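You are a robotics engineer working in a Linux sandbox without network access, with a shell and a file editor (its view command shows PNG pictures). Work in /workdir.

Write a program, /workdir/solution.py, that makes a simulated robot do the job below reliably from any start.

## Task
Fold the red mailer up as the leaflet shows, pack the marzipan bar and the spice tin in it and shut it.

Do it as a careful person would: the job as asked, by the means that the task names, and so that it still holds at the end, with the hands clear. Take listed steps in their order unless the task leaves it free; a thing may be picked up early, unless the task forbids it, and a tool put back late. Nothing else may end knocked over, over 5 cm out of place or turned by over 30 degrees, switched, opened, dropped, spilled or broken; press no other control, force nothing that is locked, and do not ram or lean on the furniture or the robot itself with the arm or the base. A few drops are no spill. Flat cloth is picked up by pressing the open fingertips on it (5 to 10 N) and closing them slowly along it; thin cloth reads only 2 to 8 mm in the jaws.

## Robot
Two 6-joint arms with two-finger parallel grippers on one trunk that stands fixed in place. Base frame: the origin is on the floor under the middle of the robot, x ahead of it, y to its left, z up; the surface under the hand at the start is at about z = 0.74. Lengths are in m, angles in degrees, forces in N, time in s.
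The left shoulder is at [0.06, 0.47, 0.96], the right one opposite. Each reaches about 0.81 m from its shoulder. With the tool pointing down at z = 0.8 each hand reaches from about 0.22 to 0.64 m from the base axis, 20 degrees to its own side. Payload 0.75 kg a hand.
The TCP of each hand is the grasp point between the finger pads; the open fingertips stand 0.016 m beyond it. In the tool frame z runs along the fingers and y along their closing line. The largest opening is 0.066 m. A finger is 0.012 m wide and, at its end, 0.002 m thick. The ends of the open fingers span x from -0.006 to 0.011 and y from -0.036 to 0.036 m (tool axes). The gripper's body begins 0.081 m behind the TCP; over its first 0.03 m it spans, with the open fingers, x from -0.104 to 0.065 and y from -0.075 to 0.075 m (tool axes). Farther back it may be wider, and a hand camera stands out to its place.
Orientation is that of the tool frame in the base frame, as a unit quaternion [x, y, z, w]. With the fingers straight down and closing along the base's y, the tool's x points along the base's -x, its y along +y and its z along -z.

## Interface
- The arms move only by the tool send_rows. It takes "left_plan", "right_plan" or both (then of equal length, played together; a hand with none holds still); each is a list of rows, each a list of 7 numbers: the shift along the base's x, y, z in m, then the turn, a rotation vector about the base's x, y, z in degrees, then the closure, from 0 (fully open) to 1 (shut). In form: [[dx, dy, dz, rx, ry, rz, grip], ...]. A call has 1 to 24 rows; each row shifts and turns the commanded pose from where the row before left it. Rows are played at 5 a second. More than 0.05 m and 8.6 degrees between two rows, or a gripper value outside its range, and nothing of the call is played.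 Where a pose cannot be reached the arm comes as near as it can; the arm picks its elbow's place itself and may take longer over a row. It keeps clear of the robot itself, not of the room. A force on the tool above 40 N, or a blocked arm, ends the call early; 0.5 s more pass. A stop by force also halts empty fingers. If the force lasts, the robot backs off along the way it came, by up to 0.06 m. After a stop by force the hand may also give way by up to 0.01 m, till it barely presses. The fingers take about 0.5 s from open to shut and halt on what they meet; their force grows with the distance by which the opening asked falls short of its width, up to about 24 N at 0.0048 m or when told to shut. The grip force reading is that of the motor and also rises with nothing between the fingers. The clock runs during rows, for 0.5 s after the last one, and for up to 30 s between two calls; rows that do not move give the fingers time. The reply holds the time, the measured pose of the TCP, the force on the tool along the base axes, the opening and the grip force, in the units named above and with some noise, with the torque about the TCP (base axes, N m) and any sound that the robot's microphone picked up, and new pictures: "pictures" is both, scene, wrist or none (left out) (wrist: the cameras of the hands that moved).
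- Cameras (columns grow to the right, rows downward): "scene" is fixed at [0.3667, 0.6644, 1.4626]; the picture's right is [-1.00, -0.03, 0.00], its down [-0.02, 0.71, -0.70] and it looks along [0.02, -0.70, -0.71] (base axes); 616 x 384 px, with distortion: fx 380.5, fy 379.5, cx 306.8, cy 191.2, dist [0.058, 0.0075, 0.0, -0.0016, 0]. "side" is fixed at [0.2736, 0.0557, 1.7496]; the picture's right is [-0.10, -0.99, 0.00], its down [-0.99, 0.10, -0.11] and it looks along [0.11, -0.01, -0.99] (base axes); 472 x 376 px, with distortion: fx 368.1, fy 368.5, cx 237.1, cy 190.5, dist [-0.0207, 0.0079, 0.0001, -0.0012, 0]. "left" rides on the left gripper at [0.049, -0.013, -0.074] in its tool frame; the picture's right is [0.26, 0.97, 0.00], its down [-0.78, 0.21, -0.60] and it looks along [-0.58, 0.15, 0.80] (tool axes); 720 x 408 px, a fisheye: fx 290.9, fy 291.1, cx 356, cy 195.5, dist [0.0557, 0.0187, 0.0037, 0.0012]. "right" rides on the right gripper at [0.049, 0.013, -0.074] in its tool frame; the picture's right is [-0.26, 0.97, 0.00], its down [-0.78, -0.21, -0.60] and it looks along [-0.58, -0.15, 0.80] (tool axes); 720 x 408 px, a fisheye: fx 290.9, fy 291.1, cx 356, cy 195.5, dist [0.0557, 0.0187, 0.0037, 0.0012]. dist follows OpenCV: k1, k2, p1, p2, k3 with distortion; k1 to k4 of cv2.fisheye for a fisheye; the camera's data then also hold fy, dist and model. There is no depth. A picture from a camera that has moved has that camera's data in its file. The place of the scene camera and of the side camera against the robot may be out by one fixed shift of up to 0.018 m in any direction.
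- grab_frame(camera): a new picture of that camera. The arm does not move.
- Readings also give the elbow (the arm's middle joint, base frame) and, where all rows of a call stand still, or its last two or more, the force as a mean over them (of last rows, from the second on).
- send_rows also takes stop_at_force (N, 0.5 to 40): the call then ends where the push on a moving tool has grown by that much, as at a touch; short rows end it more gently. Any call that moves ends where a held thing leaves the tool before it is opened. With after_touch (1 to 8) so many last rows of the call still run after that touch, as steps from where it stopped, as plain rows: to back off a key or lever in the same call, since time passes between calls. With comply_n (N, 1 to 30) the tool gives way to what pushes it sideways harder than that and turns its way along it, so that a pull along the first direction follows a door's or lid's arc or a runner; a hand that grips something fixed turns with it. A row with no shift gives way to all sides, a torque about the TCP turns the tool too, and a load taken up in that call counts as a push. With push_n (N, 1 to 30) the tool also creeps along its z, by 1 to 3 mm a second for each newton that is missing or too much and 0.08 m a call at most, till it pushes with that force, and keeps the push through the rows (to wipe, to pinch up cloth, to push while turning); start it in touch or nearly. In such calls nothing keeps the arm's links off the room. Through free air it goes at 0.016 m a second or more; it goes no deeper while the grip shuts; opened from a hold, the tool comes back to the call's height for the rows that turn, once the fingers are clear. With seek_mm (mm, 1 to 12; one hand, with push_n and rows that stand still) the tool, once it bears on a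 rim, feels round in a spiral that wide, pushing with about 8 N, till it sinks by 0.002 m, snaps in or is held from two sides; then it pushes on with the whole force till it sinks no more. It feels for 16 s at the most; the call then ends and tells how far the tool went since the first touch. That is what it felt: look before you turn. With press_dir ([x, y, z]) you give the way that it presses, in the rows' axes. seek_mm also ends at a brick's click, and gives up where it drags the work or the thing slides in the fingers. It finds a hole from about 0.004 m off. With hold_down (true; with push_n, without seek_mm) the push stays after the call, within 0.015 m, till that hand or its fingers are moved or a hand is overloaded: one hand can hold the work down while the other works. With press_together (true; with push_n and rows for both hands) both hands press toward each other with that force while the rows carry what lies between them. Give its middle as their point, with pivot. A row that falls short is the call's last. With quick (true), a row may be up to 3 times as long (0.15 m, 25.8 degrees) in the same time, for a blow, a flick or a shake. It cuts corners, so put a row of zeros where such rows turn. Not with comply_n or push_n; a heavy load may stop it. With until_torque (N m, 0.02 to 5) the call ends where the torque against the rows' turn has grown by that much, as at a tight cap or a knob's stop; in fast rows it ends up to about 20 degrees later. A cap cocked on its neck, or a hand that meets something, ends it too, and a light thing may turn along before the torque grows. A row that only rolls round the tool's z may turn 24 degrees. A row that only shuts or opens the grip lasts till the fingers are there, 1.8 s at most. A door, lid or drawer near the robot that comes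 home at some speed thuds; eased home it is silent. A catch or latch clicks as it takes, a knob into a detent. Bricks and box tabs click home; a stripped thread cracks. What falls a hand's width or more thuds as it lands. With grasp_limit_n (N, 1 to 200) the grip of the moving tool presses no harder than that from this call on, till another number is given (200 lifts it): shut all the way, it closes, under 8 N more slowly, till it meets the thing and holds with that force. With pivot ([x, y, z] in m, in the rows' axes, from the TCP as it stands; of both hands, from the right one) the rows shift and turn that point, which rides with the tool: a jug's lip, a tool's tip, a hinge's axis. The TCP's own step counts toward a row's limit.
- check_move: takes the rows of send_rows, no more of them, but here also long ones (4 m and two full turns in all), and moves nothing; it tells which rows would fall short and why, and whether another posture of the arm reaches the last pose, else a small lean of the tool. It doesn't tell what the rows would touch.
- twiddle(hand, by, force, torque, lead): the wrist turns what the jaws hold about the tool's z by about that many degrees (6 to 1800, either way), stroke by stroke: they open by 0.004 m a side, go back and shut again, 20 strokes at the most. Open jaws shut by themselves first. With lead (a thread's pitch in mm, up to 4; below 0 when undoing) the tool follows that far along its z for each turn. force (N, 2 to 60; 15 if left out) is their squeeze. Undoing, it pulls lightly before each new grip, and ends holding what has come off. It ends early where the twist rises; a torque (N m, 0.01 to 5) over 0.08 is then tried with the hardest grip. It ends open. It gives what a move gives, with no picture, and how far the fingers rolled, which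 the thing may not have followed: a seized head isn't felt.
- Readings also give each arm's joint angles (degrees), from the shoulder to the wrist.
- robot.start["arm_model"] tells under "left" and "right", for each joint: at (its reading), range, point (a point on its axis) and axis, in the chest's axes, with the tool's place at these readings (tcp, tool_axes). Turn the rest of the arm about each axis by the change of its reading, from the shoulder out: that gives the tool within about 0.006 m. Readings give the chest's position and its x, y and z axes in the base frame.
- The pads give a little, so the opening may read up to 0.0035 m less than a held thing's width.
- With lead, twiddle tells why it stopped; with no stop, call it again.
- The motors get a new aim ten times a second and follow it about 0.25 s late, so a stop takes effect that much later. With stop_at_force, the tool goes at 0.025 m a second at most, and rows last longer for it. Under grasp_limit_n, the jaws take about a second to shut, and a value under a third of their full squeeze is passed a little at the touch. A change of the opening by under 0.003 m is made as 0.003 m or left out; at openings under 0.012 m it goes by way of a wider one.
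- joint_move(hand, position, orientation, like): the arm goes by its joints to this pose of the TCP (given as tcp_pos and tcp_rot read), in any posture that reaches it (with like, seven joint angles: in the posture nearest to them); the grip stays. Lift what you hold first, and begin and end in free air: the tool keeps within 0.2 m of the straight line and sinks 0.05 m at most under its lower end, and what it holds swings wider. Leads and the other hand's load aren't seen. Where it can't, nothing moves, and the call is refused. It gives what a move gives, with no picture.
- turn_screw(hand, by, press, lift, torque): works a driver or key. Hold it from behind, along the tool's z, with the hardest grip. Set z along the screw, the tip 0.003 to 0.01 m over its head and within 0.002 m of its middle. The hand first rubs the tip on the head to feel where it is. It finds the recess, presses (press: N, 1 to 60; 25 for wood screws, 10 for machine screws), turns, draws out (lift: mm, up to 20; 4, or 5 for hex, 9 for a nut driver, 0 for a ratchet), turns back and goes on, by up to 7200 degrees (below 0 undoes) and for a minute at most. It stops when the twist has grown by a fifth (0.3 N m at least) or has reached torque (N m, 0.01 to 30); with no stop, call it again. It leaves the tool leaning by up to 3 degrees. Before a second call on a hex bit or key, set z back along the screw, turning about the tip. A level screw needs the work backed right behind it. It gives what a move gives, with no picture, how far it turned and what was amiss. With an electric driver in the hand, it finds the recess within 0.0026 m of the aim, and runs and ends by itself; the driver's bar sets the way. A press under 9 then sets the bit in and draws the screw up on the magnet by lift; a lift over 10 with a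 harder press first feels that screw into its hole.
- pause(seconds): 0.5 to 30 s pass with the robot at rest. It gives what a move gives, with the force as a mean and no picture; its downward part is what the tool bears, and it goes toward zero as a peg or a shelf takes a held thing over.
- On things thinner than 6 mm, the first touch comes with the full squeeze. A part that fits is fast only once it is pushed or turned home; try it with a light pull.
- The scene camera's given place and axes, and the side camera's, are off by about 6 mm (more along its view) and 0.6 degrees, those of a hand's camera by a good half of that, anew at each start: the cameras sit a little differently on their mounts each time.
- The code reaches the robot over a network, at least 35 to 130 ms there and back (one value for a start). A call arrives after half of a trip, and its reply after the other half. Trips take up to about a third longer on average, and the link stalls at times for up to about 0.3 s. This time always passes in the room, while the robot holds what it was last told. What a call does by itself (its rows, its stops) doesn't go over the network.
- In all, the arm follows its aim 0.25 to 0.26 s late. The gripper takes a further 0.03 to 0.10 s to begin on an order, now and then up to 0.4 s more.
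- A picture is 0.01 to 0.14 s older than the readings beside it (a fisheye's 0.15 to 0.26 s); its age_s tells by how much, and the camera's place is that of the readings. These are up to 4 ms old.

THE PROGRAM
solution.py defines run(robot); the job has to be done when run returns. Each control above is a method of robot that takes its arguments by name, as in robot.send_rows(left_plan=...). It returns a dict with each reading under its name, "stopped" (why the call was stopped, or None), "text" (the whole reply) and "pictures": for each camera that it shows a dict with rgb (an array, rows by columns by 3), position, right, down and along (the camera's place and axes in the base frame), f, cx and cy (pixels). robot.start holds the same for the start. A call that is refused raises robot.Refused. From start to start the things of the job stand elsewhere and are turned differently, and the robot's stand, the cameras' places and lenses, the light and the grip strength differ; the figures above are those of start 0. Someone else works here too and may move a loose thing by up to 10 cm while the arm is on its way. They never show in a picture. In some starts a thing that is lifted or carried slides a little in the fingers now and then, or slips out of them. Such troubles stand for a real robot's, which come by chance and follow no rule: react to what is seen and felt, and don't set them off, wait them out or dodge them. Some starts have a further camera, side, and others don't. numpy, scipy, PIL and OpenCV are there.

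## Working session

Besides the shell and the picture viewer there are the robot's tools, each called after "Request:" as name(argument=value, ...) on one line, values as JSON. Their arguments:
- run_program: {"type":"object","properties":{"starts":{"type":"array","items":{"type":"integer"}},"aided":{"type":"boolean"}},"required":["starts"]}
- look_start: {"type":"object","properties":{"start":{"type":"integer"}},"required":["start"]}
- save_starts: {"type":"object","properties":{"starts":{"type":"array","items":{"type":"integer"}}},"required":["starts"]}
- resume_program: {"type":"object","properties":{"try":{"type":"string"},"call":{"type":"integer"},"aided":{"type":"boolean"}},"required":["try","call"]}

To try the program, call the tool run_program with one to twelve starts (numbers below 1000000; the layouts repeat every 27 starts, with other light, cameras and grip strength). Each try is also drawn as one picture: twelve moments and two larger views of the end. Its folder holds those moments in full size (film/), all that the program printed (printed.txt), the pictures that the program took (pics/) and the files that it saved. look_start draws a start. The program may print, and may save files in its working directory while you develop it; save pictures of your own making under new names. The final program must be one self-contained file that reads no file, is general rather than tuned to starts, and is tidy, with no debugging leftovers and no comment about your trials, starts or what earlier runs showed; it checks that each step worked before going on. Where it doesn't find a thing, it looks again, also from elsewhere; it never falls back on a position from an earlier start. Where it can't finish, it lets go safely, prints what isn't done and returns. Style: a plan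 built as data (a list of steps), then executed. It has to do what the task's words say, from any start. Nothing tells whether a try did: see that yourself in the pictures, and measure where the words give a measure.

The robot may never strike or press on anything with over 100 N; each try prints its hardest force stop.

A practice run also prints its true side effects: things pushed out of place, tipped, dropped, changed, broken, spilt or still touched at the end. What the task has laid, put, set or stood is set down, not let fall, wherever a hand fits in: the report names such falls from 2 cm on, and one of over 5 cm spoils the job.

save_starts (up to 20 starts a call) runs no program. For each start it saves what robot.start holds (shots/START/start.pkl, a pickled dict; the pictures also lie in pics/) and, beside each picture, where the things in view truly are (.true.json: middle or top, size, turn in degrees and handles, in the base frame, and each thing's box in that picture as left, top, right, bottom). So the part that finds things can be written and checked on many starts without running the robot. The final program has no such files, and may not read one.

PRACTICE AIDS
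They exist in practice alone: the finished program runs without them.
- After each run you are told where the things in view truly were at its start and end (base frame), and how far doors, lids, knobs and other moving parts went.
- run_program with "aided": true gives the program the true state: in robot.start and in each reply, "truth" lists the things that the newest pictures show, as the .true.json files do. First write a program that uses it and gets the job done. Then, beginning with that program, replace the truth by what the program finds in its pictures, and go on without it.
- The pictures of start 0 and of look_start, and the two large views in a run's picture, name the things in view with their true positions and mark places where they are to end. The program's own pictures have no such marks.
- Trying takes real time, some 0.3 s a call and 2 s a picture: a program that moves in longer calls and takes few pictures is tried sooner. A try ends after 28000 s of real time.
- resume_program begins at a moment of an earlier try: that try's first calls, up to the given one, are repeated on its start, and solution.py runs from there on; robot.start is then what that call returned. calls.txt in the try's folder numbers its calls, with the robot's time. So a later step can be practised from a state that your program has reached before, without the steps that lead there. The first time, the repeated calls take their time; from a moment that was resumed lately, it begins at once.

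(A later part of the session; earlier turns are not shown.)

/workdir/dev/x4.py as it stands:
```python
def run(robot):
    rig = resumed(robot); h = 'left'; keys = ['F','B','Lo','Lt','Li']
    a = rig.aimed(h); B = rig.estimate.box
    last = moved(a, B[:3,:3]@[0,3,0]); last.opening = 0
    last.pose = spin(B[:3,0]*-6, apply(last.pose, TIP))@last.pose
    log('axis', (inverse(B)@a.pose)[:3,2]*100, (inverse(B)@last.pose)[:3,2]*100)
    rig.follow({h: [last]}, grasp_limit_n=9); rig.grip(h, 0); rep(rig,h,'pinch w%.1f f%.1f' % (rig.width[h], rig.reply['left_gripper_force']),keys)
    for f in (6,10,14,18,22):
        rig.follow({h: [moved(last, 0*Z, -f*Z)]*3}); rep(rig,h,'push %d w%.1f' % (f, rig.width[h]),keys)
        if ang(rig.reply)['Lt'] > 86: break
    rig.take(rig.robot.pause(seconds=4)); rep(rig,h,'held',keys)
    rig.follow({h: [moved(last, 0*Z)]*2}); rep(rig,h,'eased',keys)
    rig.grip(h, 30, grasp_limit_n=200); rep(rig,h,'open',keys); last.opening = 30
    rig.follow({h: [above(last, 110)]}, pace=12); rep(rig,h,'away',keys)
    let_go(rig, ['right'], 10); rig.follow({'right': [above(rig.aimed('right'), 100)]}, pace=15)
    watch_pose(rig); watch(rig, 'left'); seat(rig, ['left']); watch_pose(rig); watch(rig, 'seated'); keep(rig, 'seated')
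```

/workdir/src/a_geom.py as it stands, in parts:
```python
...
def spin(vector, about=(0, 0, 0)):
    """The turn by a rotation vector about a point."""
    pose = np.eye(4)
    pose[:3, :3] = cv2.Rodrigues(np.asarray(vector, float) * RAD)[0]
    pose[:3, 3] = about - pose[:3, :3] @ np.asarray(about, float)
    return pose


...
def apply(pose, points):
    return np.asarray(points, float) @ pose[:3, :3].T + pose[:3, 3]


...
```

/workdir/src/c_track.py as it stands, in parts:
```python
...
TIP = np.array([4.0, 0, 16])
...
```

```bash
cd /workdir && cat src/d_rig.py src/e_work.py
```

```text
# ---------------------------------------------------------------- moving

FULL_OPENING = 66.0
STIFFNESS = np.array([1.3, 4.3, 3.8, 1.1, 1.0, 0.15])  # N m a degree
SHOULDER_END = 80.8
MIRROR = np.diag([1.0, -1, 1, 1])


class Trouble(Exception):
    """A step cannot go on as planned."""


class Aim:
    """A true pose of the tool, with the opening of its fingers and the force that it is to press with."""

    def __init__(self, pose, opening, force=(0, 0, 0)):
        self.pose, self.opening, self.force = pose, opening, np.array(force, float)


def other(hand):
    return HANDS[1 - HANDS.index(hand)]


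def heading(azimuth, dip):
    return np.array([cos(dip) * cos(azimuth), cos(dip) * sin(azimuth), -sin(dip)])


def tool_at(point, along, camera_side=-X, part=TIP):
    """The tool's pose with this part of it at a point, its fingers along one direction and its camera toward another."""
    along = unit(along)
    across = unit(np.cross(along, camera_side))
    pose = np.eye(4)
    pose[:3, :3] = np.c_[np.cross(across, along), across, along]
    pose[:3, 3] = point - pose[:3, :3] @ part
    return pose


def friction_band(hand, q):
    """For waist, shoulder and elbow: by how much each sags under the arm's weight, and trails a moving command."""
    pose, axes, points = forward(hand, q)
    reach = np.linalg.norm((np.vstack([points[2:4], apply(pose, -110 * Z)]) - points[0])[:, :2], axis=1) / 100
    shoulder, elbow = reach @ [0.86, 0.36, 0.88], reach @ [-1.24, 0.36, 0.88]
    return np.array([0, 0.01 * shoulder, 0.21 * elbow]), np.array([0.13, 0.22 + 0.08 * shoulder, 0.44])


def tip_rates(hand, q):
    """How the fingertips move for a degree of each joint."""
    pose, axes, points = forward(hand, q)
    return np.cross(axes, apply(pose, TIP) - points).T * RAD


class Rig:
    """Moves the arms along true poses, making up for the joints' friction and give."""

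    def __init__(self, robot):
        self.robot, self.estimate, self.holder = robot, None, None
        self.bias = {hand: np.zeros(3) for hand in HANDS}
        self.sent, self.trend, self.goal, self.force, self.load = {}, {}, {}, {}, {}
        self.take(robot.start)
        self.opening = dict(self.width)
        self.start_anew(HANDS)

    def take(self, reply):
        self.reply = reply
        self.q = {hand: backward(hand, read_pose(reply, hand)) for hand in HANDS}
        self.width = {hand: reply[hand + '_gripper_width'] * 1000 for hand in HANDS}

    def start_anew(self, hands):
        """Takes the present place of these hands as the commanded one."""
        for hand in hands:
            self.sent[hand], self.goal[hand] = read_pose(self.reply, hand), self.q[hand]
            self.trend[hand], self.force[hand], self.load[hand] = np.zeros((3, 3))

    def tool(self, hand):
        return self.estimate.tool(hand, self.q[hand])

    def aimed(self, hand):
        return Aim(self.estimate.tool(hand, self.goal[hand]), self.opening[hand], self.force[hand])

    def miss(self, hand):
        """How far the fingertips are from their aim."""
        return apply(self.tool(hand), TIP) - apply(self.aimed(hand).pose, TIP)

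    def joint_miss(self, hand):
        return np.linalg.solve(tip_rates(hand, self.goal[hand])[:, :3], self.miss(hand))

    def rows(self, hand, stations):
        """Rows that lead the joints through these stations, each with readings, opening and force."""
        rows, place = [], self.goal[hand][:3] + self.joint_miss(hand) * (not self.force[hand].any())
        for q, opening, force in stations:
            moving = abs(q[:3] - place) > 0.04
            self.trend[hand][moving] = np.sign(q[:3] - place)[moving]
            place[moving] = q[:3][moving]
            sag, trail = friction_band(hand, q)
            command = q + (force + self.load[hand]) @ tip_rates(hand, q) / RAD / 1000 / STIFFNESS
            command[:3] += self.trend[hand] * trail - sag + self.bias[hand]
            command[1] = min(command[1], SHOULDER_END)
            pose = forward(hand, command)[0]
            rows.append([*(pose[:3, 3] - self.sent[hand][:3, 3]) / 1000,
                         *rotation_vector(pose @ inverse(self.sent[hand])), 1 - opening / FULL_OPENING])
            self.sent[hand], self.goal[hand], self.opening[hand], self.force[hand] = pose, q, opening, force
        return np.array(rows)

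    def send(self, stations, **options):
        """Plays the stations; a holder stays where it presses and bears the other hand's sideways push."""
        holder = self.holder
        if holder and holder not in stations:
            stations[holder] = [(self.goal[holder], self.opening[holder],
                                 self.force[holder] * Z - (force + self.load[other(holder)]) * [1, 1, 0])
                                for _, _, force in stations[other(holder)]]
        count = max(map(len, stations.values()))
        rows = {hand: self.rows(hand, own + own[-1:] * (count - len(own))) for hand, own in stations.items()}
        parts = np.ceil(np.max([np.linalg.norm(own[:, span], axis=1) / most + 1e-9 for own in rows.values()
                                for span, most in ((slice(3), 0.048), (slice(3, 6), 8.3))], 0)).astype(int)
        for own in rows.values():
            own[:, :6] /= parts[:, None]
            own[:, 6] = np.clip(own[:, 6], 0, 1)
        rows = {hand: np.repeat(own, parts, 0).tolist() for hand, own in rows.items()}
        for first in range(0, parts.sum(), 24):
            plans = {hand + '_plan': own[first:first + 24] for hand, own in rows.items()}
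            self.take(self.robot.send_rows(**plans, **options))
            if self.reply['stopped']:
                self.start_anew(HANDS)
                self.holder = None
                raise Trouble(f"a move was stopped ({self.reply['stopped']})")

    def stations(self, paths, pace):
        """The stations that lead each hand's fingertips straight from aim to aim, by so many mm a row."""
        count = max(map(len, paths.values()))
        paths = {hand: [self.aimed(hand), *own, *own[-1:] * (count - len(own))] for hand, own in paths.items()}
        stations = {hand: [] for hand in paths}
        for leg in range(count):
            ends = {hand: [aim.pose @ shift(TIP) for aim in own[leg:leg + 2]] for hand, own in paths.items()}
            steps = max(max(np.linalg.norm((b - a)[:3, 3]) / pace, np.linalg.norm(rotation_vector(b @ inverse(a)))
                            / min(pace, 6)) for a, b in ends.values())
            for share in np.linspace(0, 1, int(steps) + 2)[1:]:
                for hand, own in paths.items():
                    a, b = own[leg:leg + 2]
                    stations[hand].append((self.estimate.joints(hand, blend(*ends[hand], share) @ shift(-TIP)),
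                                           a.opening + (b.opening - a.opening) * share,
                                           a.force + (b.force - a.force) * share))
        return stations

    def follow(self, paths, pace=6.0, **options):
        """Moves softly: a hand gives way to what it meets."""
        for hand in paths:
            self.force[hand], self.load[hand] = self.force[hand] + self.load[hand], np.zeros(3)
        self.send(self.stations(paths, pace), **options)

    def drive(self, paths, limit, pace=5.0, rows=3):
        """Moves firmly: every few rows each hand takes up, with up to so many N, the load that holds it back."""
        stations = self.stations(paths, pace)
        for first in range(0, max(map(len, stations.values())), rows):
            self.send({hand: own[first:first + rows] for hand, own in stations.items()})
            for hand in paths:
                rates, pressing = tip_rates(hand, self.goal[hand]), unit(self.force[hand])
                across = np.eye(3) - np.outer(pressing, pressing)
                give = rates / STIFFNESS @ rates.T / RAD / 1000
                load = self.load[hand] - 0.8 * across @ np.linalg.solve(give, across @ self.miss(hand))
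                self.load[hand] = load * min(1, limit / (np.linalg.norm(load) + 1e-9))

    def swing(self, aims):
        """Takes each hand to its aim by its joints, through free air."""
        goals = {hand: self.estimate.joints(hand, aim.pose) for hand, aim in aims.items()}
        steps = max((abs(goals[hand] - self.q[hand]) / [3.5, 3.5, 4.5, 9, 7, 10]).max() for hand in aims)
        shares = np.linspace(0, 1, int(steps) + 3)[1:]
        shares = (shares + (1 - cos(shares * 180)) / 2) / 2
        self.load.update({hand: np.zeros(3) for hand in aims})
        self.send({hand: [(self.q[hand] + (goals[hand] - self.q[hand]) * share, aim.opening, np.zeros(3))
                          for share in shares] for hand, aim in aims.items()})
        self.learn(aims, 0.3)

    def learn(self, hands, gain):
        """Corrects the later commands by what these free hands have missed their aims by."""
        for hand in hands:
            self.bias[hand] = np.clip(self.bias[hand] - gain * self.joint_miss(hand), -0.8, 0.8)

    def settle(self, hands, within=1.0):
        """Corrects free hands till their fingertips are where they were aimed."""
        for _ in range(3):
            off = [hand for hand in hands if np.linalg.norm(self.miss(hand)) > within]
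            if not off:
                return
            self.learn(off, 0.7)
            self.send({hand: [(self.goal[hand], self.opening[hand], np.zeros(3))] * 2 for hand in off})

    def grip(self, hand, opening, **options):
        """Moves the fingers alone, and waits for them."""
        self.opening[hand] = opening
        self.take(self.robot.send_rows(**{hand + '_plan': [[0] * 6 + [1 - opening / FULL_OPENING]] * 2}, **options))
        return self.width[hand]

    def look(self, hand):
        picture = self.robot.grab_frame(camera=hand)['pictures'][hand]
        return View(hand, picture, self.q[hand], self.width[hand])


# ---------------------------------------------------------------- working on the mailer
# Poses and forces are written for the left hand, in the mailer's axes; the right hand takes their mirror image.

LOWER = np.array([4.0, FULL_OPENING / 2, 16])


def stance(point, azimuth, dip, roll=-90, below=0):
    """The tool's pose by its fingers' heading; at roll 0 its camera is underneath, at -90 to its right.

    The point lies so far from the fingertips' middle toward the lower finger."""
    along = heading(azimuth, dip)
    camera_side = apply(spin(along * roll), heading(azimuth, dip + 90))
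    return tool_at(point, along, camera_side, TIP - Y * below * np.sign(roll))


def aim_in(frame, hand, pose, opening=0, force=(0, 0, 0)):
    if hand == 'right':
        pose, force = MIRROR @ pose @ MIRROR, MIRROR[:3, :3] @ force
    return Aim(frame @ pose, opening, frame[:3, :3] @ force)


def moved(aim, by, force=(0, 0, 0)):
    return Aim(shift(by) @ aim.pose, aim.opening, force)


def resting(x, y, azimuth, dip, roll=-45, height=CARD):
    """The pose of the shut fingers standing on a level face."""
    pose = stance([x, y, height], azimuth, dip, roll)
    return shift(Z * (height - apply(pose, FINGER_END[1:3])[:, 2].min())) @ pose
```

```bash
cd /workdir && cat src/a_geom.py src/b_card.py
```

```text
import cv2
import numpy as np
from scipy.ndimage import map_coordinates
from scipy.optimize import least_squares
from scipy.spatial.transform import Rotation

# Lengths are in mm and angles in degrees; a pose is a 4 x 4 matrix.
HANDS = ('left', 'right')
TABLE = 740.0
X, Y, Z = np.eye(3)
RAD = np.pi / 180


def sin(a):
    return np.sin(np.radians(a))


def cos(a):
    return np.cos(np.radians(a))


def unit(v):
    v = np.asarray(v, float)
    return v / (np.linalg.norm(v, axis=-1, keepdims=True) + 1e-12)


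def shift(v):
    pose = np.eye(4)
    pose[:3, 3] = v
    return pose


def spin(vector, about=(0, 0, 0)):
    """The turn by a rotation vector about a point."""
    pose = np.eye(4)
    pose[:3, :3] = cv2.Rodrigues(np.asarray(vector, float) * RAD)[0]
    pose[:3, 3] = about - pose[:3, :3] @ np.asarray(about, float)
    return pose


def rotation_vector(matrix):
    return Rotation.from_matrix(matrix[:3, :3]).as_rotvec(degrees=True)


def apply(pose, points):
    return np.asarray(points, float) @ pose[:3, :3].T + pose[:3, 3]


def inverse(pose):
    result = np.eye(4)
    result[:3, :3] = pose[:3, :3].T
    result[:3, 3] = -pose[:3, :3].T @ pose[:3, 3]
    return result


def blend(a, b, share):
    pose = spin(rotation_vector(b @ inverse(a)) * share) @ a
    pose[:3, 3] = a[:3, 3] + (b[:3, 3] - a[:3, 3]) * share
    return pose


# ---------------------------------------------------------------- arms

SHOULDER = {'left': np.array([60.0, 470, 960]), 'right': np.array([60.0, -470, 960])}
UPPER_ARM, FOREARM, WRIST = 305.9, 300.0, 199.7


def forward(hand, q, longer=(0, 0)):
    """The tool's pose at joint angles q, the joints' axes and points on them."""
    waist = spin(Z * q[0])
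    upper = waist @ spin(Y * (q[1] - 90))
    fore = upper @ spin(Y * q[2])
    rolled = fore @ spin(X * q[3])
    bent = rolled @ spin(Y * q[4])
    elbow = SHOULDER[hand] + upper[:3, 0] * (UPPER_ARM + longer[0])
    wrist = elbow + fore[:3, 0] * (FOREARM + longer[1])
    pose = bent @ spin(X * q[5]) @ spin(Y * 90)
    pose[:3, 3] = wrist + bent[:3, 0] * WRIST
    axes = np.array([Z, waist[:3, 1], waist[:3, 1], fore[:3, 0], rolled[:3, 1], bent[:3, 0]])
    return pose, axes, np.array([SHOULDER[hand], SHOULDER[hand], elbow, wrist, wrist, wrist])


def backward(hand, pose, longer=(0, 0)):
    """The joint angles that put the tool at this pose."""
    a, b = UPPER_ARM + longer[0], FOREARM + longer[1]
    w = pose[:3, 3] - WRIST * pose[:3, 2] - SHOULDER[hand]
    d = min(np.linalg.norm(w), a + b - 0.1)
    waist = np.arctan2(w[1], w[0]) / RAD
    rise = (np.arctan2(w[2], np.hypot(w[0], w[1])) + np.arccos((a * a + d * d - b * b) / (2 * a * d))) / RAD
    elbow = 180 - np.arccos((a * a + b * b - d * d) / (2 * a * b)) / RAD
    local = inverse(spin(Z * waist) @ spin(Y * (elbow - rise))) @ pose
    bend = np.arccos(np.clip(local[0, 2], -1, 1)) / RAD
    roll = np.arctan2(local[1, 2], -local[2, 2]) / RAD
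    local = inverse(spin(X * roll) @ spin(Y * bend)) @ local
    return np.array([waist, 90 - rise, elbow, roll, bend, np.arctan2(local[2, 1], local[1, 1]) / RAD])


def read_pose(reply, hand):
    pose = shift(np.array(reply[hand + '_tcp_pos']) * 1000)
    pose[:3, :3] = Rotation.from_quat(reply[hand + '_tcp_rot']).as_matrix()
    return pose


# ---------------------------------------------------------------- cameras

def camera_pose(picture):
    pose = shift(np.array(picture['position']) * 1000)
    pose[:3, :3] = Rotation.from_matrix(np.c_[picture['right'], picture['down'], picture['along']]).as_matrix()
    return pose


def to_pixels(picture, points):
    """Where points, given in a fisheye camera's own axes, lie in its picture."""
    k = picture['dist']
    r = np.hypot(points[..., 0], points[..., 1]) + 1e-9
    t = np.arctan2(r, points[..., 2])
    s = t * (1 + t**2 * (k[0] + t**2 * (k[1] + t**2 * (k[2] + t**2 * k[3])))) / r
    return points[..., :2] * s[..., None] * [picture['f'], picture['fy']] + [picture['cx'], picture['cy']]


def to_rays(picture, pixels):
    k = picture['dist']
    p = (np.asarray(pixels, float) - [picture['cx'], picture['cy']]) / [picture['f'], picture['fy']]
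    t = r = np.linalg.norm(p, axis=-1, keepdims=True) + 1e-9
    for _ in range(10):
        t = r / (1 + t**2 * (k[0] + t**2 * (k[1] + t**2 * (k[2] + t**2 * k[3]))))
    return np.concatenate([p / r * np.sin(t), np.cos(t)], -1)


def sample(image, pixels):
    return map_coordinates(image, [pixels[..., 1], pixels[..., 0]], order=1, mode='nearest')


# ---------------------------------------------------------------- the mailer's blank
# Its own axes: x from the floor's middle toward the lid, y to the left, z up from the table.

CARD = 2.8


def mirrored(half):
    return half + [(x, -y) for x, y in half[::-1]]


def describe_blank():
    """For each panel: its parent, its crease (a point, and the axis it folds up about) and its outline."""
    panels = {
        'floor': (None, None, None, mirrored([(-56.5, 98.3), (56.5, 98.3)])),
        'front': ('floor', (-56.5, 0), Y, mirrored([(-119.1, 94.5), (-56.5, 94.5)])),
        'back': ('floor', (56.5, 0), -Y, mirrored([(56.5, 94.5), (119.7, 94.5)])),
        'lid': ('back', (119.7, 0), -Y, mirrored([(119.7, 87.5), (229, 87.5)])),
        'tuck': ('lid', (229, 0), -Y,
                 mirrored([(229, 80), (268, 80), (275.3, 78.3), (281.2, 73.5), (284.6, 67), (285.6, 60)])),
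    }
    ear = [(61, 95), (117.7, 95), (115.8, 121.2), (102.4, 145.6), (64.5, 145.6), (61, 142)]
    wing = [(122.7, 87), (129.8, 103.9), (144.8, 121.5), (171, 139.2), (204.7, 139.2), (222.5, 87)]
    for side, s in zip(HANDS, (1, -1)):
        for name, parent, crease, outline in (
                ('front ear', 'front', 95, [(-x, y) for x, y in ear]),
                ('back ear', 'back', 95, ear),
                ('outer', 'floor', 98.3, [(-58.2, 98.3), (58.2, 98.3), (58.2, 161.3), (-58.2, 161.3)]),
                ('top', side + ' outer', 161.3, [(-54.2, 161.3), (54.2, 161.3), (54, 168), (-54, 168)]),
                ('inner', side + ' top', 168, [(-54, 168), (54, 168), (51.1, 228.1), (-51.1, 228.1)]),
                ('wing', 'lid', 87, wing)):
            panels[f'{side} {name}'] = (parent, (0, s * crease), s * X, [(x, s * y) for x, y in outline])
    return panels


class Panel:
    def __init__(self, name, parent, crease, axis, outline):
        self.name, self.parent, self.axis = name, parent, axis
        self.crease = crease and np.array([*crease, CARD / 2])
        corners = np.array(outline, float)
        sides = np.roll(corners, -1, 0) - corners
        normals = unit(sides[:, ::-1] * [1, -1])
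        normals *= np.sign(((corners - corners.mean(0)) * normals).sum(1))[:, None]
        self.corners = corners
        self.normals = np.vstack([np.c_[normals, 0 * normals[:, 0]], Z, -Z])
        self.limits = np.r_[(corners * normals).sum(1), CARD, 0]
        rim = []
        for corner, side, normal in zip(corners, sides, self.normals):
            count = int(np.linalg.norm(side) / 4)
            rim += [[*(corner + side * (i + 0.5) / count), 0, *normal] for i in range(count)]
        rim = np.array(rim)
        plain = {'front': (rim[:, 0] > -100) | (abs(rim[:, 1]) > 12)}.get(name, rim[:, 0] < np.inf)
        if name.endswith('inner'):
            plain = (abs(rim[:, 1]) < 228) | (abs(abs(rim[:, 0]) - 30) > 12)
        self.rim, self.outward = rim[plain, :3], rim[plain, 3:]

    def entry(self, origin, rays):
        """How far along each ray it enters the panel, or infinity; all in the flat blank's axes."""
        rate = rays @ self.normals.T
        reach = (self.limits - self.normals @ origin) / np.where(abs(rate) < 1e-9, 1e-9, rate)
        enters = np.where(rate < -1e-9, reach, 0).max(1)
        leaves = np.where(rate < -1e-9, np.inf, reach).min(1)
        return np.where(enters < leaves, enters, np.inf)


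PANELS = {name: Panel(name, *data) for name, data in describe_blank().items()}
CREASES = list(PANELS)[1:]


def fold_up(angles):
    """The pose of each panel, in the mailer's axes, at these crease angles."""
    poses = {'floor': np.eye(4)}
    for name in CREASES:
        panel = PANELS[name]
        poses[name] = poses[panel.parent] @ spin(panel.axis * angles.get(name, 0), panel.crease)
    return poses
```

```bash
cd /workdir && cat src/c_track.py dev/dbg.py
```

```text
# ---------------------------------------------------------------- seeing

FINGER_END = np.array([[10.62, 8.85, 4], [9.27, 0.08, 16], [-1.12, 0, 16], [-5.3, 1.11, 4]])
TIP = np.array([4.0, 0, 16])


class View:
    """A hand camera's picture, with the arm's joint readings and a coarse sorting of its colours."""

    def __init__(self, hand, picture, q, opening):
        self.hand, self.picture, self.q, self.opening = hand, picture, q, opening
        rgb = cv2.GaussianBlur(picture['rgb'].astype(np.float32), (0, 0), 0.8)
        r, g, b = rgb.transpose(2, 0, 1)
        total = r + g + b + 30
        self.rgb, self.warmth = rgb, r - (g + b) / 2
        self.red = ((r - np.maximum(g, b)) / total > 0.13).astype(np.float32)
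        self.table = (((b - r) / total > 0.04) & (total > 110)).astype(np.float32)

    def inside(self, pixels):
        height, width = self.red.shape
        off_centre = np.linalg.norm(pixels - [self.picture['cx'], self.picture['cy']], axis=-1)
        return (off_centre < 340) & (pixels > 4).all(-1) & (pixels < [width - 5, height - 5]).all(-1)


def find_mount(view, mount):
    """How the camera sits shifted on its mount, from the outline of the open fingertips; and how well that fits."""
    points, ahead, finger = [], [], []
    for side in (-1, 1):
        corners = (FINGER_END + Y * view.opening / 2) * [1, side, 1]
        for a, b in zip(corners[:-1], corners[1:]):
            for share in np.linspace(0.12, 0.88, 9):
                points.append(a + share * (b - a))
                ahead.append(a + (share + 0.01) * (b - a))
                finger.append(side)
    points, ahead, finger = np.array(points), np.array(ahead), np.array(finger)

    def pixels(move, where=points):
        return to_pixels(view.picture, apply(inverse(mount), where - move))

    start = pixels(0)
    normals = unit((pixels(0, ahead) - start)[:, ::-1] * [1, -1])
    for side in (-1, 1):
        own = finger == side
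        normals[own] *= np.sign(((start[own] - start[own].mean(0)) * normals[own]).sum())
    light = np.log(view.rgb.max(2) + 10)
    steps = np.arange(-12, 12.1, 0.8)
    moves = np.stack(np.meshgrid(steps, steps, steps[::2]), -1).reshape(-1, 3) @ mount[:3, :3].T
    tried = start[::2] + np.einsum('jpi,tj->tpi', np.array([pixels(e) - start for e in np.eye(3)])[:, ::2], moves)
    contrast = sample(light, tried + 2.5 * normals[::2]) - sample(light, tried - 2.5 * normals[::2])
    move = moves[np.clip(contrast, -0.1, 0.35).mean(1).argmax()]
    for reach in (4, 2.5):
        along = np.linspace(-reach, reach, 17)
        start = pixels(move)
        rise = np.diff(np.exp(sample(light, start[:, None] + along[:, None] * normals[:, None])), axis=1)
        weight = np.clip(rise, 0, None)**3 + 1e-9
        seen = start + normals * (weight @ (along[1:] + along[:-1]) / 2 / weight.sum(1))[:, None]
        fit = least_squares(lambda m: ((pixels(m) - seen) * normals).sum(1), move, loss='cauchy', f_scale=0.5)
        move = fit.x
    return move, (abs(fit.fun) < 0.7).mean()


def twists(axes, points):
    """Per degree, the twists of turns about these axes through these points."""
    return np.c_[axes, np.cross(points, axes)] * RAD


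def slides(directions):
    return np.c_[0 * directions, directions]


class Estimate:
    """What is known of the arms' true geometry, the mailer's place and its creases, with the uncertainty of it."""

    # Per arm: joint offsets, the base's shift and tilt, link lengths, the camera's turn and shift, its lens, edge bias.
    ARM = np.r_[[1.4] * 6, [3.0] * 3, [0.7] * 3, [2.0] * 2, [0.35] * 3, [0.4] * 3, 0.7, 0.5]
    BOX = 2 * len(ARM)
    FOLD = BOX + 6

    def __init__(self, mounts):
        self.mounts = mounts
        self.mean = np.zeros(self.FOLD + len(CREASES))
        self.mean[self.BOX + 2] = TABLE
        self.cov = np.diag(np.r_[self.ARM, self.ARM, 15, 15, 0.05, 0.02, 0.02, 5, [0.1] * len(CREASES)]**2)

    def arm(self, hand):
        start = HANDS.index(hand) * len(self.ARM)
        return slice(start, start + len(self.ARM))

    def stand(self, hand):
        own = self.mean[self.arm(hand)]
        return shift(own[6:9]) @ spin(own[9:12], SHOULDER[hand])

    def tool(self, hand, q):
        """Where the tool truly is at these joint readings."""
        own = self.mean[self.arm(hand)]
        return self.stand(hand) @ forward(hand, q + own[:6], own[12:14])[0]

    def joints(self, hand, pose):
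        """The joint readings at which the tool truly is at this pose."""
        own = self.mean[self.arm(hand)]
        return backward(hand, inverse(self.stand(hand)) @ pose, own[12:14]) - own[:6]

    def camera(self, view):
        own = self.mean[self.arm(view.hand)]
        return self.tool(view.hand, view.q) @ shift(own[17:20]) @ spin(own[14:17], TIP) @ self.mounts[view.hand]

    @property
    def box(self):
        place = self.mean[self.BOX:self.FOLD]
        return shift(place[:3]) @ spin([*place[3:5], 0]) @ spin(Z * place[5])

    @property
    def angles(self):
        return dict(zip(CREASES, self.mean[self.FOLD:]))

    def forget(self, index, spread, value=None):
        self.cov[index, :] = self.cov[:, index] = 0
        self.cov[index, index] = spread**2
        if value is not None:
            self.mean[index] = value

    def expect(self, crease, angle, spread):
        self.forget(self.FOLD + CREASES.index(crease), spread, angle)

    def loosen(self, distance, turn):
        """The mailer may have slid by about this much."""
        for index, spread in ((0, distance), (1, distance), (5, turn)):
            self.cov[self.BOX + index, self.BOX + index] += spread**2

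    def camera_twists(self, view):
        own, stand = self.mean[self.arm(view.hand)], self.stand(view.hand)
        pose, axes, points = forward(view.hand, view.q + own[:6], own[12:14])
        pose, axes, points = stand @ pose, axes @ stand[:3, :3].T, apply(stand, points)
        return np.vstack([twists(axes, points), slides(np.eye(3)), twists(np.eye(3), points[0]),
                          slides(unit(np.diff(points[1:4], axis=0))),
                          twists(pose[:3, :3].T, apply(pose, TIP)), slides(pose[:3, :3].T)])

    def outline(self, view, eye):
        """The points of the mailer's edges that stand against the background, with their normals in the picture."""
        poses = {name: self.box @ pose for name, pose in fold_up(self.angles).items()}
        points, along, outward, owner = [], [], [], []
        for name, panel in PANELS.items():
            for height, face in ((0, -Z), (CARD, Z)):
                points.append(apply(poses[name], panel.rim + Z * height))
                along.append(np.cross(panel.outward, Z) @ poses[name][:3, :3].T)
                outward.append((panel.outward + face) @ poses[name][:3, :3].T)
                owner += [name] * len(panel.rim)
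        points, along, outward, owner = np.vstack(points), np.vstack(along), np.vstack(outward), np.array(owner)
        pixels = self.pixels(view, eye, points)
        normals = unit((self.pixels(view, eye, points + along) - pixels)[:, ::-1] * [1, -1])
        normals *= np.sign(((self.pixels(view, eye, points + outward) - pixels) * normals).sum(1))[:, None]
        keep = np.flatnonzero(view.inside(pixels))
        centre, scale = self.lens(view)
        for beyond in (0.3, 3, 6):
            rays = to_rays(view.picture, (pixels + beyond * normals - centre)[keep] / scale + centre) @ eye[:3, :3].T
            free = np.ones(len(keep), bool)
            for name, panel in PANELS.items():
                back = inverse(poses[name])
                free &= np.isinf(panel.entry(apply(back, eye[:3, 3]), rays @ back[:3, :3].T))
            keep = keep[free]
        return points[keep], pixels[keep], normals[keep], owner[keep], poses

    def lens(self, view):
        return np.array([view.picture['cx'], view.picture['cy']]), 1 + self.mean[self.arm(view.hand)][20] / 100

    def pixels(self, view, eye, points):
        centre, scale = self.lens(view)
        return (to_pixels(view.picture, apply(inverse(eye), points)) - centre) * scale + centre

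    def compare(self, view, eye, reach):
        """How far the seen outline lies from the expected one, and how that changes with the estimate and the eye."""
        points, pixels, normals, owner, poses = self.outline(view, eye)
        steps = np.arange(-reach - 4, reach + 4.1)
        line = pixels[:, None] + steps[:, None] * normals[:, None]
        red, table = sample(view.red, line) > 0.5, (sample(view.table, line) > 0.5) & view.inside(line)
        border = red[:, 1:-7] & red[:, 3:-5] & ~red[:, 4:-4] & table[:, 7:-1] & table[:, 8:]
        best = np.where(border, abs(steps[4:-4] - 0.5), np.inf).argmin(1)
        found = border.any(1)
        near = steps[4:-4][best, None] - 0.5 + np.linspace(-3, 3, 13)
        drop = -np.diff(sample(view.warmth, pixels[:, None] + near[..., None] * normals[:, None]), axis=1)
        weight = np.clip(drop, 0, None)**2 + 1e-6
        gap = (weight * (near[:, 1:] + near[:, :-1]) / 2).sum(1) / weight.sum(1)
        points, pixels, normals, owner, gap = (a[found] for a in (points, pixels, normals, owner, gap))
        slope = np.stack([((self.pixels(view, eye, points + e * 0.1) - pixels) * normals).sum(1) * 10
                          for e in np.eye(3)], 1)
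        wrench = np.c_[np.cross(points, slope), slope]
        rates = np.zeros((len(points), len(self.mean)))
        rates[:, self.arm(view.hand)] = np.c_[-wrench @ self.camera_twists(view).T,
                                              ((pixels - self.lens(view)[0]) * normals).sum(1) / 100, gap * 0 + 1]
        rates[:, self.BOX:self.FOLD] = wrench @ np.vstack([slides(np.eye(3)), twists(np.eye(3), self.box[:3, 3])]).T
        for name in set(owner):
            crease = name
            while crease != 'floor':
                panel, pose = PANELS[crease], poses[crease]
                twist = twists(pose[None, :3, :3] @ panel.axis, apply(pose, panel.crease))[0]
                rates[owner == name, self.FOLD + CREASES.index(crease)] = wrench[owner == name] @ twist
                crease = panel.parent
        wobble = -wrench @ np.vstack([slides(np.eye(3)), twists(np.eye(3), eye[:3, 3])]).T
        return gap - self.mean[self.arm(view.hand)][21], rates, wobble, pixels, normals, owner

    def update(self, views, reaches=(30, 20, 12, 8, 5, 4, 3), wobble=(0.3, 0.12)):
        """Fits the estimate to these pictures; returns the outline points that each bears out."""
        size = len(self.mean)
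        prior = np.r_[self.mean, np.zeros(6 * len(views))]
        state = prior.copy()
        certainty = np.diag(np.r_[np.zeros(size), np.tile(np.repeat(wobble, 3), len(views))**-2.0])
        certainty[:size, :size] = np.linalg.inv(self.cov)
        for reach in reaches:
            normal, pull, borne = certainty.copy(), certainty @ (prior - state), []
            for i, view in enumerate(views):
                own, eye = np.r_[size + 6 * i:size + 6 * i + 6], self.camera(view)
                eye = shift(state[own[:3]]) @ spin(state[own[3:]], eye[:3, 3]) @ eye
                gap, rates, wobbles, pixels, normals, owner = self.compare(view, eye, reach)
                rates, columns = np.c_[rates, wobbles], np.r_[:size, own]
                weight = 1 / (1 + (gap / (reach / 3))**2)**2 / (1.5 + reach / 3)**2
                normal[np.ix_(columns, columns)] += rates.T @ (rates * weight[:, None])
                pull[columns] += rates.T @ (gap * weight)
                borne.append((pixels, normals, gap, owner))
            state += np.linalg.solve(normal, pull)
            self.mean = state[:size].copy()
        self.cov = np.linalg.inv(normal)[:size, :size]
        self.wobbles = state[size:].reshape(-1, 6)
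        return borne

# ======================= development only
import pickle, builtins, base64, zlib, time
np.set_printoptions(precision=1, suppress=True, linewidth=200, formatter={'float': lambda v: '%.1f' % v, 'int': str})
_log = open('log.txt','w')
def log(*a): builtins.print(*a, file=_log, flush=True)
SHORT = {'front wall':'F','back wall':'B','lid':'lid','tuck flap':'tuck'}
for _a in ('left','right'):
    for _b,_c in (('front ear','fe'),('back ear','be'),('outer wall','o'),('wall top','t'),('inner wall','i'),('lid wing','w')): SHORT[_a+' '+_b]=_a[0].upper()+_c
LONG = {v: k.replace('front wall','front').replace('back wall','back').replace(' flap','').replace('outer wall','outer').replace('inner wall','inner').replace('wall top','top').replace('lid wing','wing') for k, v in SHORT.items()}
def things(r):
    T = r.get('truth') or []
    return T['things'] if isinstance(T, dict) else T
def ang(r): return {SHORT[t['name'][11:]]:t['now'] for t in things(r) if 'now' in t}
def tr(r, keys=None):
    m = [t for t in things(r) if t['name']=='red mailer']; a = ang(r)
    m = '(%.0f,%.0f,%.0f y%.0f t%s)' % (*np.array(m[0]['centre'])*1000, m[0]['yaw']+90, m[0]['tilt']) if m else ''
    return m+' '+' '.join('%s=%.1f' % (k, a[k]) for k in (keys or sorted(a)) if k in a and (keys or abs(a[k])>0.5))
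class Spy:
    def __init__(s, robot): s.r = robot; s.start = robot.start; s.Refused = robot.Refused; s.n = 0; s.rig = None; s.hist = []
    def __getattr__(s, k):
        def f(**a):
            s.n += 1; r = getattr(s.r, k)(**a)
            for l in r.get('text','').split('\n'):
                if not l.startswith(('left_','right_','time_s','chest','left joints','right joints')) and k != 'grab_frame' and l: log('   TEXT', l[:200])
            if s.rig and 'left_tcp_pos' in r:
                s.hist.append((s.n, {h: (s.rig.sent[h], s.rig.goal[h], s.rig.force[h], s.rig.trend[h].copy(), s.rig.bias[h]) for h in HANDS}, {k: v for k, v in r.items() if k not in ('pictures','text')})); pickle.dump(s.hist, open('hist.pkl','wb'))
            return r
        return f
def keep(rig, name):
    d = {k: v for k, v in vars(rig).items() if k not in ('robot','reply','estimate')}
    pickle.dump((d, vars(rig.estimate), rig.robot.n), open('state_%s.pkl' % name,'wb')); log('KEPT', name, 'call', rig.robot.n, 't', rig.reply['time_s'])
def restore(rig, blob):
    d, e, n = pickle.loads(zlib.decompress(base64.b64decode(blob)))
    vars(rig).update(d); rig.take(rig.robot.start); rig.estimate = Estimate(e['mounts']); vars(rig.estimate).update(e); rig.robot.n = n; rig.robot.rig = rig
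def save_view(rig, v, tag):
    pickle.dump((v.hand, v.picture, v.q, v.opening, vars(rig.estimate), rig.reply.get('truth'), dict(rig.q), dict(rig.width)), open('view_%03d_%s.pkl' % (rig.robot.n, tag),'wb'))
def rep(rig, h, tag='', keys=None, part=TIP):
    B = inverse(rig.estimate.box)
    log(tag, h[0], 'tip', apply(B@rig.tool(h), part), 'miss', B[:3,:3]@rig.miss(h), 'F', np.round(rig.reply[h+'_ft_force']).astype(int), 'L', np.round(B[:3,:3]@rig.load[h]).astype(int), tr(rig.reply, keys))
def sided(h, pose): return pose if h == 'left' else MIRROR@pose@MIRROR
def calibrate(rig):
    rig.robot.rig = rig
    s = rig.robot.start
    mounts = {h: inverse(read_pose(s,h))@camera_pose(s['pictures'][h]) for h in HANDS}
    E = rig.estimate = Estimate(mounts); V = []
    m = [t for t in things(s) if t['name']=='red mailer'][0]
    E.mean[E.BOX:E.BOX+2] = np.array(m['centre'][:2])*1000; E.mean[E.BOX+5] = m['yaw']+90
    for p, d, c in (((270,130,900),(-60,80),(-1,0,0)), ((300,170,830),(-90,35),(-1,0,0)), ((350,150,830),(-150,70),(-0.3,1,0)), ((350,130,830),(-10,70),(-1,-0.5,0))):
        rig.swing({h: Aim(sided(h, tool_at(p, heading(*d), c)), 66) for h in HANDS})
        log('miss', *[rig.miss(h) for h in HANDS])
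        V += [rig.look(h) for h in HANDS]
    for h in HANDS:
        f = [find_mount(v, mounts[h]) for v in V if v.hand == h]; mounts[h] = shift(np.median([x[0] for x in f], 0))@mounts[h]
    res = E.update(V, reaches=(40,30,20,12,8,5,4,3,3))
    log([len(r[2]) for r in res], [round(float(np.median(abs(r[2]))),2) for r in res], E.mean[E.BOX:E.FOLD], tr(s))
    for v in V: save_view(rig, v, 'cal%d' % V.index(v))
    keep(rig, 'cal')
def folded(aim, **folds): aim.folds = {k.replace('_',' '): v for k, v in folds.items()}; return aim
def watch(rig, tag, hands=HANDS):
    E = rig.estimate; V = [rig.look(h) for h in hands]
    for v in V: save_view(rig, v, tag+v.hand[0])
    for k, v in ang(rig.reply).items(): E.expect(LONG[k], v, 1.5)
    for m in things(rig.reply):
        if m['name'] == 'red mailer':
            for i, v, s in ((0, m['centre'][0]*1000-1, 3), (1, m['centre'][1]*1000-1, 3), (5, m['yaw']+90, 1.5)): E.forget(E.BOX+i, s, v)
    res = E.update(V); log('WATCH', tag, [len(r[2]) for r in res], E.mean[E.BOX:E.FOLD], {k: round(float(v)) for k, v in E.angles.items() if abs(v) > 2}, tr(rig.reply))
def shot(rig, *cams):
    for c in cams or ('scene',): rig.robot.grab_frame(camera=c)
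def resumed(robot):
    rig = Rig(Spy(robot)); t = robot.start['time_s']; p = robot.start['left_tcp_pos']
    restore(rig, STATES[min(STATES, key=lambda k: abs(k[0]-t)+abs(k[1]-p[0])*100)]); return rig
def need(rig, key, lo, hi=999):
    a = ang(rig.reply).get(key)
    if a is not None and not lo <= a <= hi: raise SystemExit('ABORT %s=%s' % (key, a))
```

```bash
cd /workdir && cat tools/dry.py tools/s.py tools/env.py tools/st.py tools/lg.sh tools/h.py
```

```text
# dry run: dry(func, box, angles, start aims) checks every aim that func(rig) passes through
exec(open('/workdir/tools/check.py').read())
def log(*a): pass
need=rep=shot=keep=watch=lambda *a,**k: None
def folded(aim, **folds): aim.folds = {k.replace('_',' '): v for k, v in folds.items()}; return aim
class Dry(Rig):
    def __init__(s, box, angles, quiet):
        s.estimate=E=Estimate({}); E.mean[E.BOX:E.BOX+2]=box[:2]; E.mean[E.BOX+5]=box[2]; s.ang=dict(angles); s.at={}; s.ims=[]; s.n=0; s.quiet=quiet; s.load={h:np.zeros(3) for h in HANDS}; s.force=dict(s.load)
        for k,v in angles.items(): E.expect(k,v,1)
        s.width={h:0 for h in HANDS}; s.moments=[]; s.bad={}; s.tags={}
    def aimed(s,h): return s.at[h]
    def tool(s,h): return s.at[h].pose
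    def miss(s,h): return np.zeros(3)
    def settle(s,*a,**k): pass
    def learn(s,*a,**k): pass
    def swing(s,aims):
        qs={h:(backward(h,s.at[h].pose),backward(h,a.pose)) for h,a in aims.items() if h in s.at}
        for t in np.linspace(0,1,9)[1:-1] if qs else ():
            at=dict(s.at); at.update({h:Aim(forward(h,a+(b-a)*t)[0],aims[h].opening) for h,(a,b) in qs.items()})
            for k,v in gaps(s.estimate.box,s.ang,at).items():
                if v<(-5 if k[0]=='hands' else 12) and k[0] in ['hands']+[h[0] for h in qs]: s.bad.setdefault('SWING %s:%s/%s'%(k[0],k[1][:4],short(k[2])),[]).append((s.n+1,v))
        s.follow({h:[a] for h,a in aims.items()},swing=True)
    def grip(s,h,w,**k): a=s.at[h]; s.follow({h:[Aim(a.pose,w or getattr(s,'thick',0))]}); return s.width[h]
    def drive(s,paths,*a,**k): s.follow(paths)
    def follow(s,paths,*a,**kw):
        for i in range(max(map(len,paths.values()))):
            old={} if kw.get('swing') else dict(s.at)
            for h,p in paths.items(): s.at[h]=p[min(i,len(p)-1)]; s.ang.update(getattr(s.at[h],'folds',{})); s.width[h]=s.at[h].opening
            s.n+=1; s.moments.append((s.estimate.box,dict(s.ang),dict(s.at)))
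            f={short(k):round(v) for h in paths for k,v in getattr(s.at[h],'folds',{}).items()}
            tag='%d%s'%(s.n,''.join('/%d'%v for v in f.values()))
            if not s.quiet: report(tag,*s.moments[-1])
            for k,v in gaps(*s.moments[-1]).items():
                if v<(-1 if k[1][:3]=='tip' and k[2]=='table' else -9 if k[1][:3]=='tip' else 0.3 if k[1][:3]=='fin' else 10 if k[2] in('platform','leaflet') else 5): s.bad.setdefault('%s:%s/%s'%(k[0],k[1][:4],short(k[2])),[]).append((s.n,v))
            for h,pose in [(h,blend(old.get(h,a).pose@shift(TIP),a.pose@shift(TIP),t)@shift(-TIP)) for h,a in s.at.items() for t in (.2,.4,.6,.8,1)]:
                q=backward(h,pose); d=np.linalg.norm(pose[:3,3]-WRIST*pose[:3,2]-SHOULDER[h])
                for k,v,bad in (('reach',d,d>588),('bend',q[4],q[4]<15 or q[4]>118),('roll4',q[3],abs(q[3])>165),('roll6',q[5],abs(q[5])>165),('shoulder',q[1],q[1]>75)):
                    if bad: s.bad.setdefault(h[0]+':'+k,[]).append((s.n,v))
            s.tags[s.n]=tag
def dry(func,box=(335,0,0),angles={},quiet=True,show=(),az=150,el=30,cols=4,**kw):
    r=Dry(box,angles,quiet); func(r,**kw)
    for k,v in r.bad.items():
        rows=sorted({n for n,_ in v}); runs=[[rows[0]]]
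        for n in rows[1:]:
            if n==runs[-1][-1]+1: runs[-1].append(n)
            else: runs.append([n])
        print(k,'%.0f..%.0f'%(min(x for _,x in v),max(x for _,x in v)),' '.join(r.tags[u[0]]+('-'+r.tags[u[-1]] if len(u)>1 else '') for u in runs))
    if show: sheet([render(*r.moments[i-1],az=az,el=el,tag=str(i)) for i in show],cols)
    return r
Dry.take=lambda *a:0
class _R: pause=staticmethod(lambda *a,**k:0)
Dry.robot=_R
exec(open('/workdir/tools/dry.py').read()); exec(open('/workdir/dev/steps.py').read()); tr=lambda *a:''; Dry.reply=None
W=dict(front=77,back=77); W['left wing']=12
EARS=dict(W,**{f'{s} {e} ear':92 for s in HANDS for e in ('front','back')})
RIGHT=dict(EARS,**{f'right {e}':90 for e in ('outer','top','inner','front ear','back ear')}); BOTH=dict(RIGHT,front=90,back=88,**{f'left {e}':90 for e in ('outer','top','inner','front ear','back ear')})
exec(sys.argv[1])
import sys, glob, pickle, time, json
sys.path.insert(0,'/workdir/tools')
for _f in sorted(glob.glob('/workdir/src/[a-y]_*.py')): exec(compile(open(_f).read(),_f,'exec'))
from load import load
np.set_printoptions(precision=2, suppress=True, linewidth=200)
def draw(E, view, eye=None, res=None, all_edges=False):
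    im=view.picture['rgb'][...,::-1].copy(); eye=E.camera(view) if eye is None else eye
    if all_edges:
        for n,p in fold_up(E.angles).items():
            for u in E.pixels(view,eye,apply(E.box@p,PANELS[n].rim+Z*1.4)): cv2.circle(im,(int(round(u[0])),int(round(u[1]))),0,(255,255,255),-1)
    for u in E.outline(view,eye)[1]: cv2.circle(im,(int(round(u[0])),int(round(u[1]))),1,(0,255,255),-1)
    if res:
        for u,n,g in zip(*res[:3]): cv2.line(im,tuple(np.round(u).astype(int).tolist()),tuple(np.round(u+n*g*10).astype(int).tolist()),(0,255,0),1)
    return im[::-1,::-1].copy()
def sheet(ims,cols=2,name='out/a.png',width=1600):
    ims=list(ims)
    while len(ims)%cols: ims.append(np.zeros_like(ims[0]))
    g=np.vstack([np.hstack(ims[i:i+cols]) for i in range(0,len(ims),cols)])
    if g.shape[1]>width: g=cv2.resize(g,None,fx=width/g.shape[1],fy=width/g.shape[1],interpolation=cv2.INTER_AREA)
    cv2.imwrite('/workdir/'+name,g)
def saved(f):
    h,pic,q,w,e,truth,qs,ws=pickle.load(open(f,'rb')); E=Estimate(e['mounts']); vars(E).update(e); return View(h,pic,q,w),E,truth
# usage: st.py RUN:name ... -> dev/st.py with STATES
import sys,pickle,zlib,base64,glob
out={}
for a in sys.argv[1:]:
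    r,n=a.split(':')
    for d in glob.glob('/workdir/runs/'+r+'*'):
        try: raw=open(f'{d}/state_{n}.pkl','rb').read()
        except OSError: continue
        c=pickle.loads(raw)[2]; H=[h for h in pickle.load(open(d+'/hist.pkl','rb')) if h[0]<=c][-1][2]
        out[(H['time_s'],H['left_tcp_pos'][0])]=base64.b64encode(zlib.compress(raw)).decode(); print(d.split('/')[-1],'call',c,'t',H['time_s'])
open('/workdir/dev/st.py','w').write('STATES = %r\n'%out)
cd /workdir; date; n=$(ls runs | tail -1 | cut -c1-3); for d in runs/${n}_*; do echo == $d; grep -v '^miss' $d/log.txt | tail -${1:-200} | cut -c1-200; tail -5 $d/printed.txt | cut -c1-200; done
import pickle,sys,glob
exec(open('/workdir/tools/env.py').read())
d=sorted(glob.glob('/workdir/runs/'+sys.argv[1]+'*'))[-1]; a,b=int(sys.argv[2]),int(sys.argv[3]); keys=sys.argv[4].split(',') if len(sys.argv)>4 else None
import os; os.chdir('/tmp'); exec(open('/workdir/dev/dbg.py').read())
for n,c,r in pickle.load(open(d+'/hist.pkl','rb')):
    if a<=n<=b: print(n,r['time_s'],*['%s %s F%s w%.0f/%.0f'%(h[0],np.round(np.array(r[h+'_tcp_pos'])*1000-[0,0,740]).astype(int),np.round(r[h+'_ft_force']).astype(int),r[h+'_gripper_width']*1000,r[h+'_gripper_force']) for h in HANDS],tr(r,keys))
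```

```bash
cd /workdir && python3 - <<'E'
import re
s=open('dev/x4.py').read()
s=s.replace("    last.pose = spin(B[:3,0]*-6, apply(last.pose, TIP))@last.pose\n","").replace("@[0,3,0]","@[0,5.7,0]")
open('dev/x4.py','w').write(s)
E
cat dev/st.py | cut -c1-80; python3 tools/st.py 041_start5:rollleft; bash tools/mk.sh dev/st.py dev/steps.py dev/x4.py; python3 tools/h.py 041_start5 400 419 Lo,Lt,Li,F,B
```

```text
STATES = {(724.2, 0.4074): 'eJyMvHk8Ve33Pm4WmSUJGaIicxGR+5B5nhWZ53nOPGSeM2UsEaEi
041_start5 call 411 t 724.2
400 712.8 l [418 134 77] F[1 2 -7] w51/1 r [427 -35 20] F[-6 -3 22] w0/23 (422,5,741 y3 t0) Lo=51.9 Lt=81.9 Li=14.2 F=83.4 B=83.8
401 713.6 l [417 128 81] F[2 1 -9] w51/1 r [427 -35 20] F[-7 0 20] w0/23 (422,5,741 y3 t0) Lo=59.4 Lt=76.1 Li=13.2 F=83.4 B=83.8
402 714.8 l [416 112 87] F[2 2 -7] w54/0 r [427 -35 20] F[-8 0 21] w0/23 (423,5,741 y3 t0) Lo=74.3 Lt=65.5 Li=11.3 F=83.4 B=83.8
403 715.6 l [416 106 88] F[2 0 -8] w54/1 r [427 -35 20] F[-7 0 22] w0/22 (423,5,741 y3 t0) Lo=80.0 Lt=61.6 Li=10.7 F=83.4 B=83.8
404 716.6 l [414 96 88] F[1 1 -6] w54/1 r [427 -35 20] F[-3 6 21] w0/22 (423,5,741 y3 t0) Lo=89.3 Lt=57.3 Li=9.9 F=83.4 B=83.8
405 717.8 l [411 90 80] F[-6 8 3] w54/0 r [427 -35 20] F[-6 1 21] w0/23 (423,5,741 y3 t0) Lo=90.5 Lt=73.0 Li=11.4 F=83.3 B=83.8
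406 718.8 l [410 88 74] F[-5 9 3] w54/0 r [427 -35 20] F[-3 5 20] w0/23 (423,5,741 y3 t0) Lo=89.3 Lt=83.6 Li=13.3 F=83.3 B=83.8
407 720.0 l [410 88 63] F[-6 8 4] w51/0 r [427 -35 20] F[-3 6 20] w0/22 (423,5,741 y3 t0) Lo=90.8 Lt=84.2 Li=29.9 F=83.4 B=84.0
408 721.0 l [409 88 54] F[-6 8 4] w48/1 r [427 -35 20] F[-2 5 21] w0/22 (423,5,741 y3 t0) Lo=90.1 Lt=88.2 Li=36.7 F=83.5 B=84.0
409 722.7 l [408 93 42] F[-5 8 4] w35/1 r [428 -36 20] F[-4 5 21] w0/23 (423,5,741 y3 t0) Lo=90.1 Lt=89.4 Li=61.2 F=83.9 B=84.0
410 724.2 l [407 98 40] F[2 -3 10] w22/6 r [428 -36 20] F[-3 4 22] w0/23 (423,4,741 y3 t0) Lo=89.1 Lt=90.5 Li=73.2 F=84.1 B=84.1
412 726.1 l [408 104 40] F[1 -5 0] w8/22 r [428 -36 20] F[-2 0 21] w0/23 (423,4,741 y3 t0) Lo=90.0 Lt=70.2 Li=109.9 F=84.1 B=84.2
413 727.3 l [408 104 33] F[-5 5 4] w30/0 r [428 -36 20] F[-1 0 21] w0/23 (423,4,741 y3 t0) Lo=89.8 Lt=69.4 Li=109.3 F=84.1 B=84.2
414 729.3 l [389 104 91] F[6 -9 -6] w30/0 r [428 -36 20] F[0 0 22] w0/22 (423,4,741 y3 t0) Lo=89.8 Lt=69.4 Li=109.3 F=84.1 B=84.2
415 730.6 l [389 104 91] F[6 -9 -6] w30/0 r [428 -36 29] F[9 10 -8] w0/22 (424,5,741 y3 t0) Lo=89.8 Lt=69.4 Li=109.3 F=84.1 B=84.2
416 732.6 l [389 104 91] F[6 -8 -5] w30/0 r [402 -61 114] F[7 9 -5] w0/22 (424,5,741 y3 t0) Lo=89.8 Lt=69.4 Li=109.3
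417 738.0 l [392 158 158] F[9 -4 -7] w66/0 r [409 -157 156] F[10 4 -6] w66/0 (398,32,741 y6 t0) Lo=89.8 Lt=69.4 Li=109.2
```

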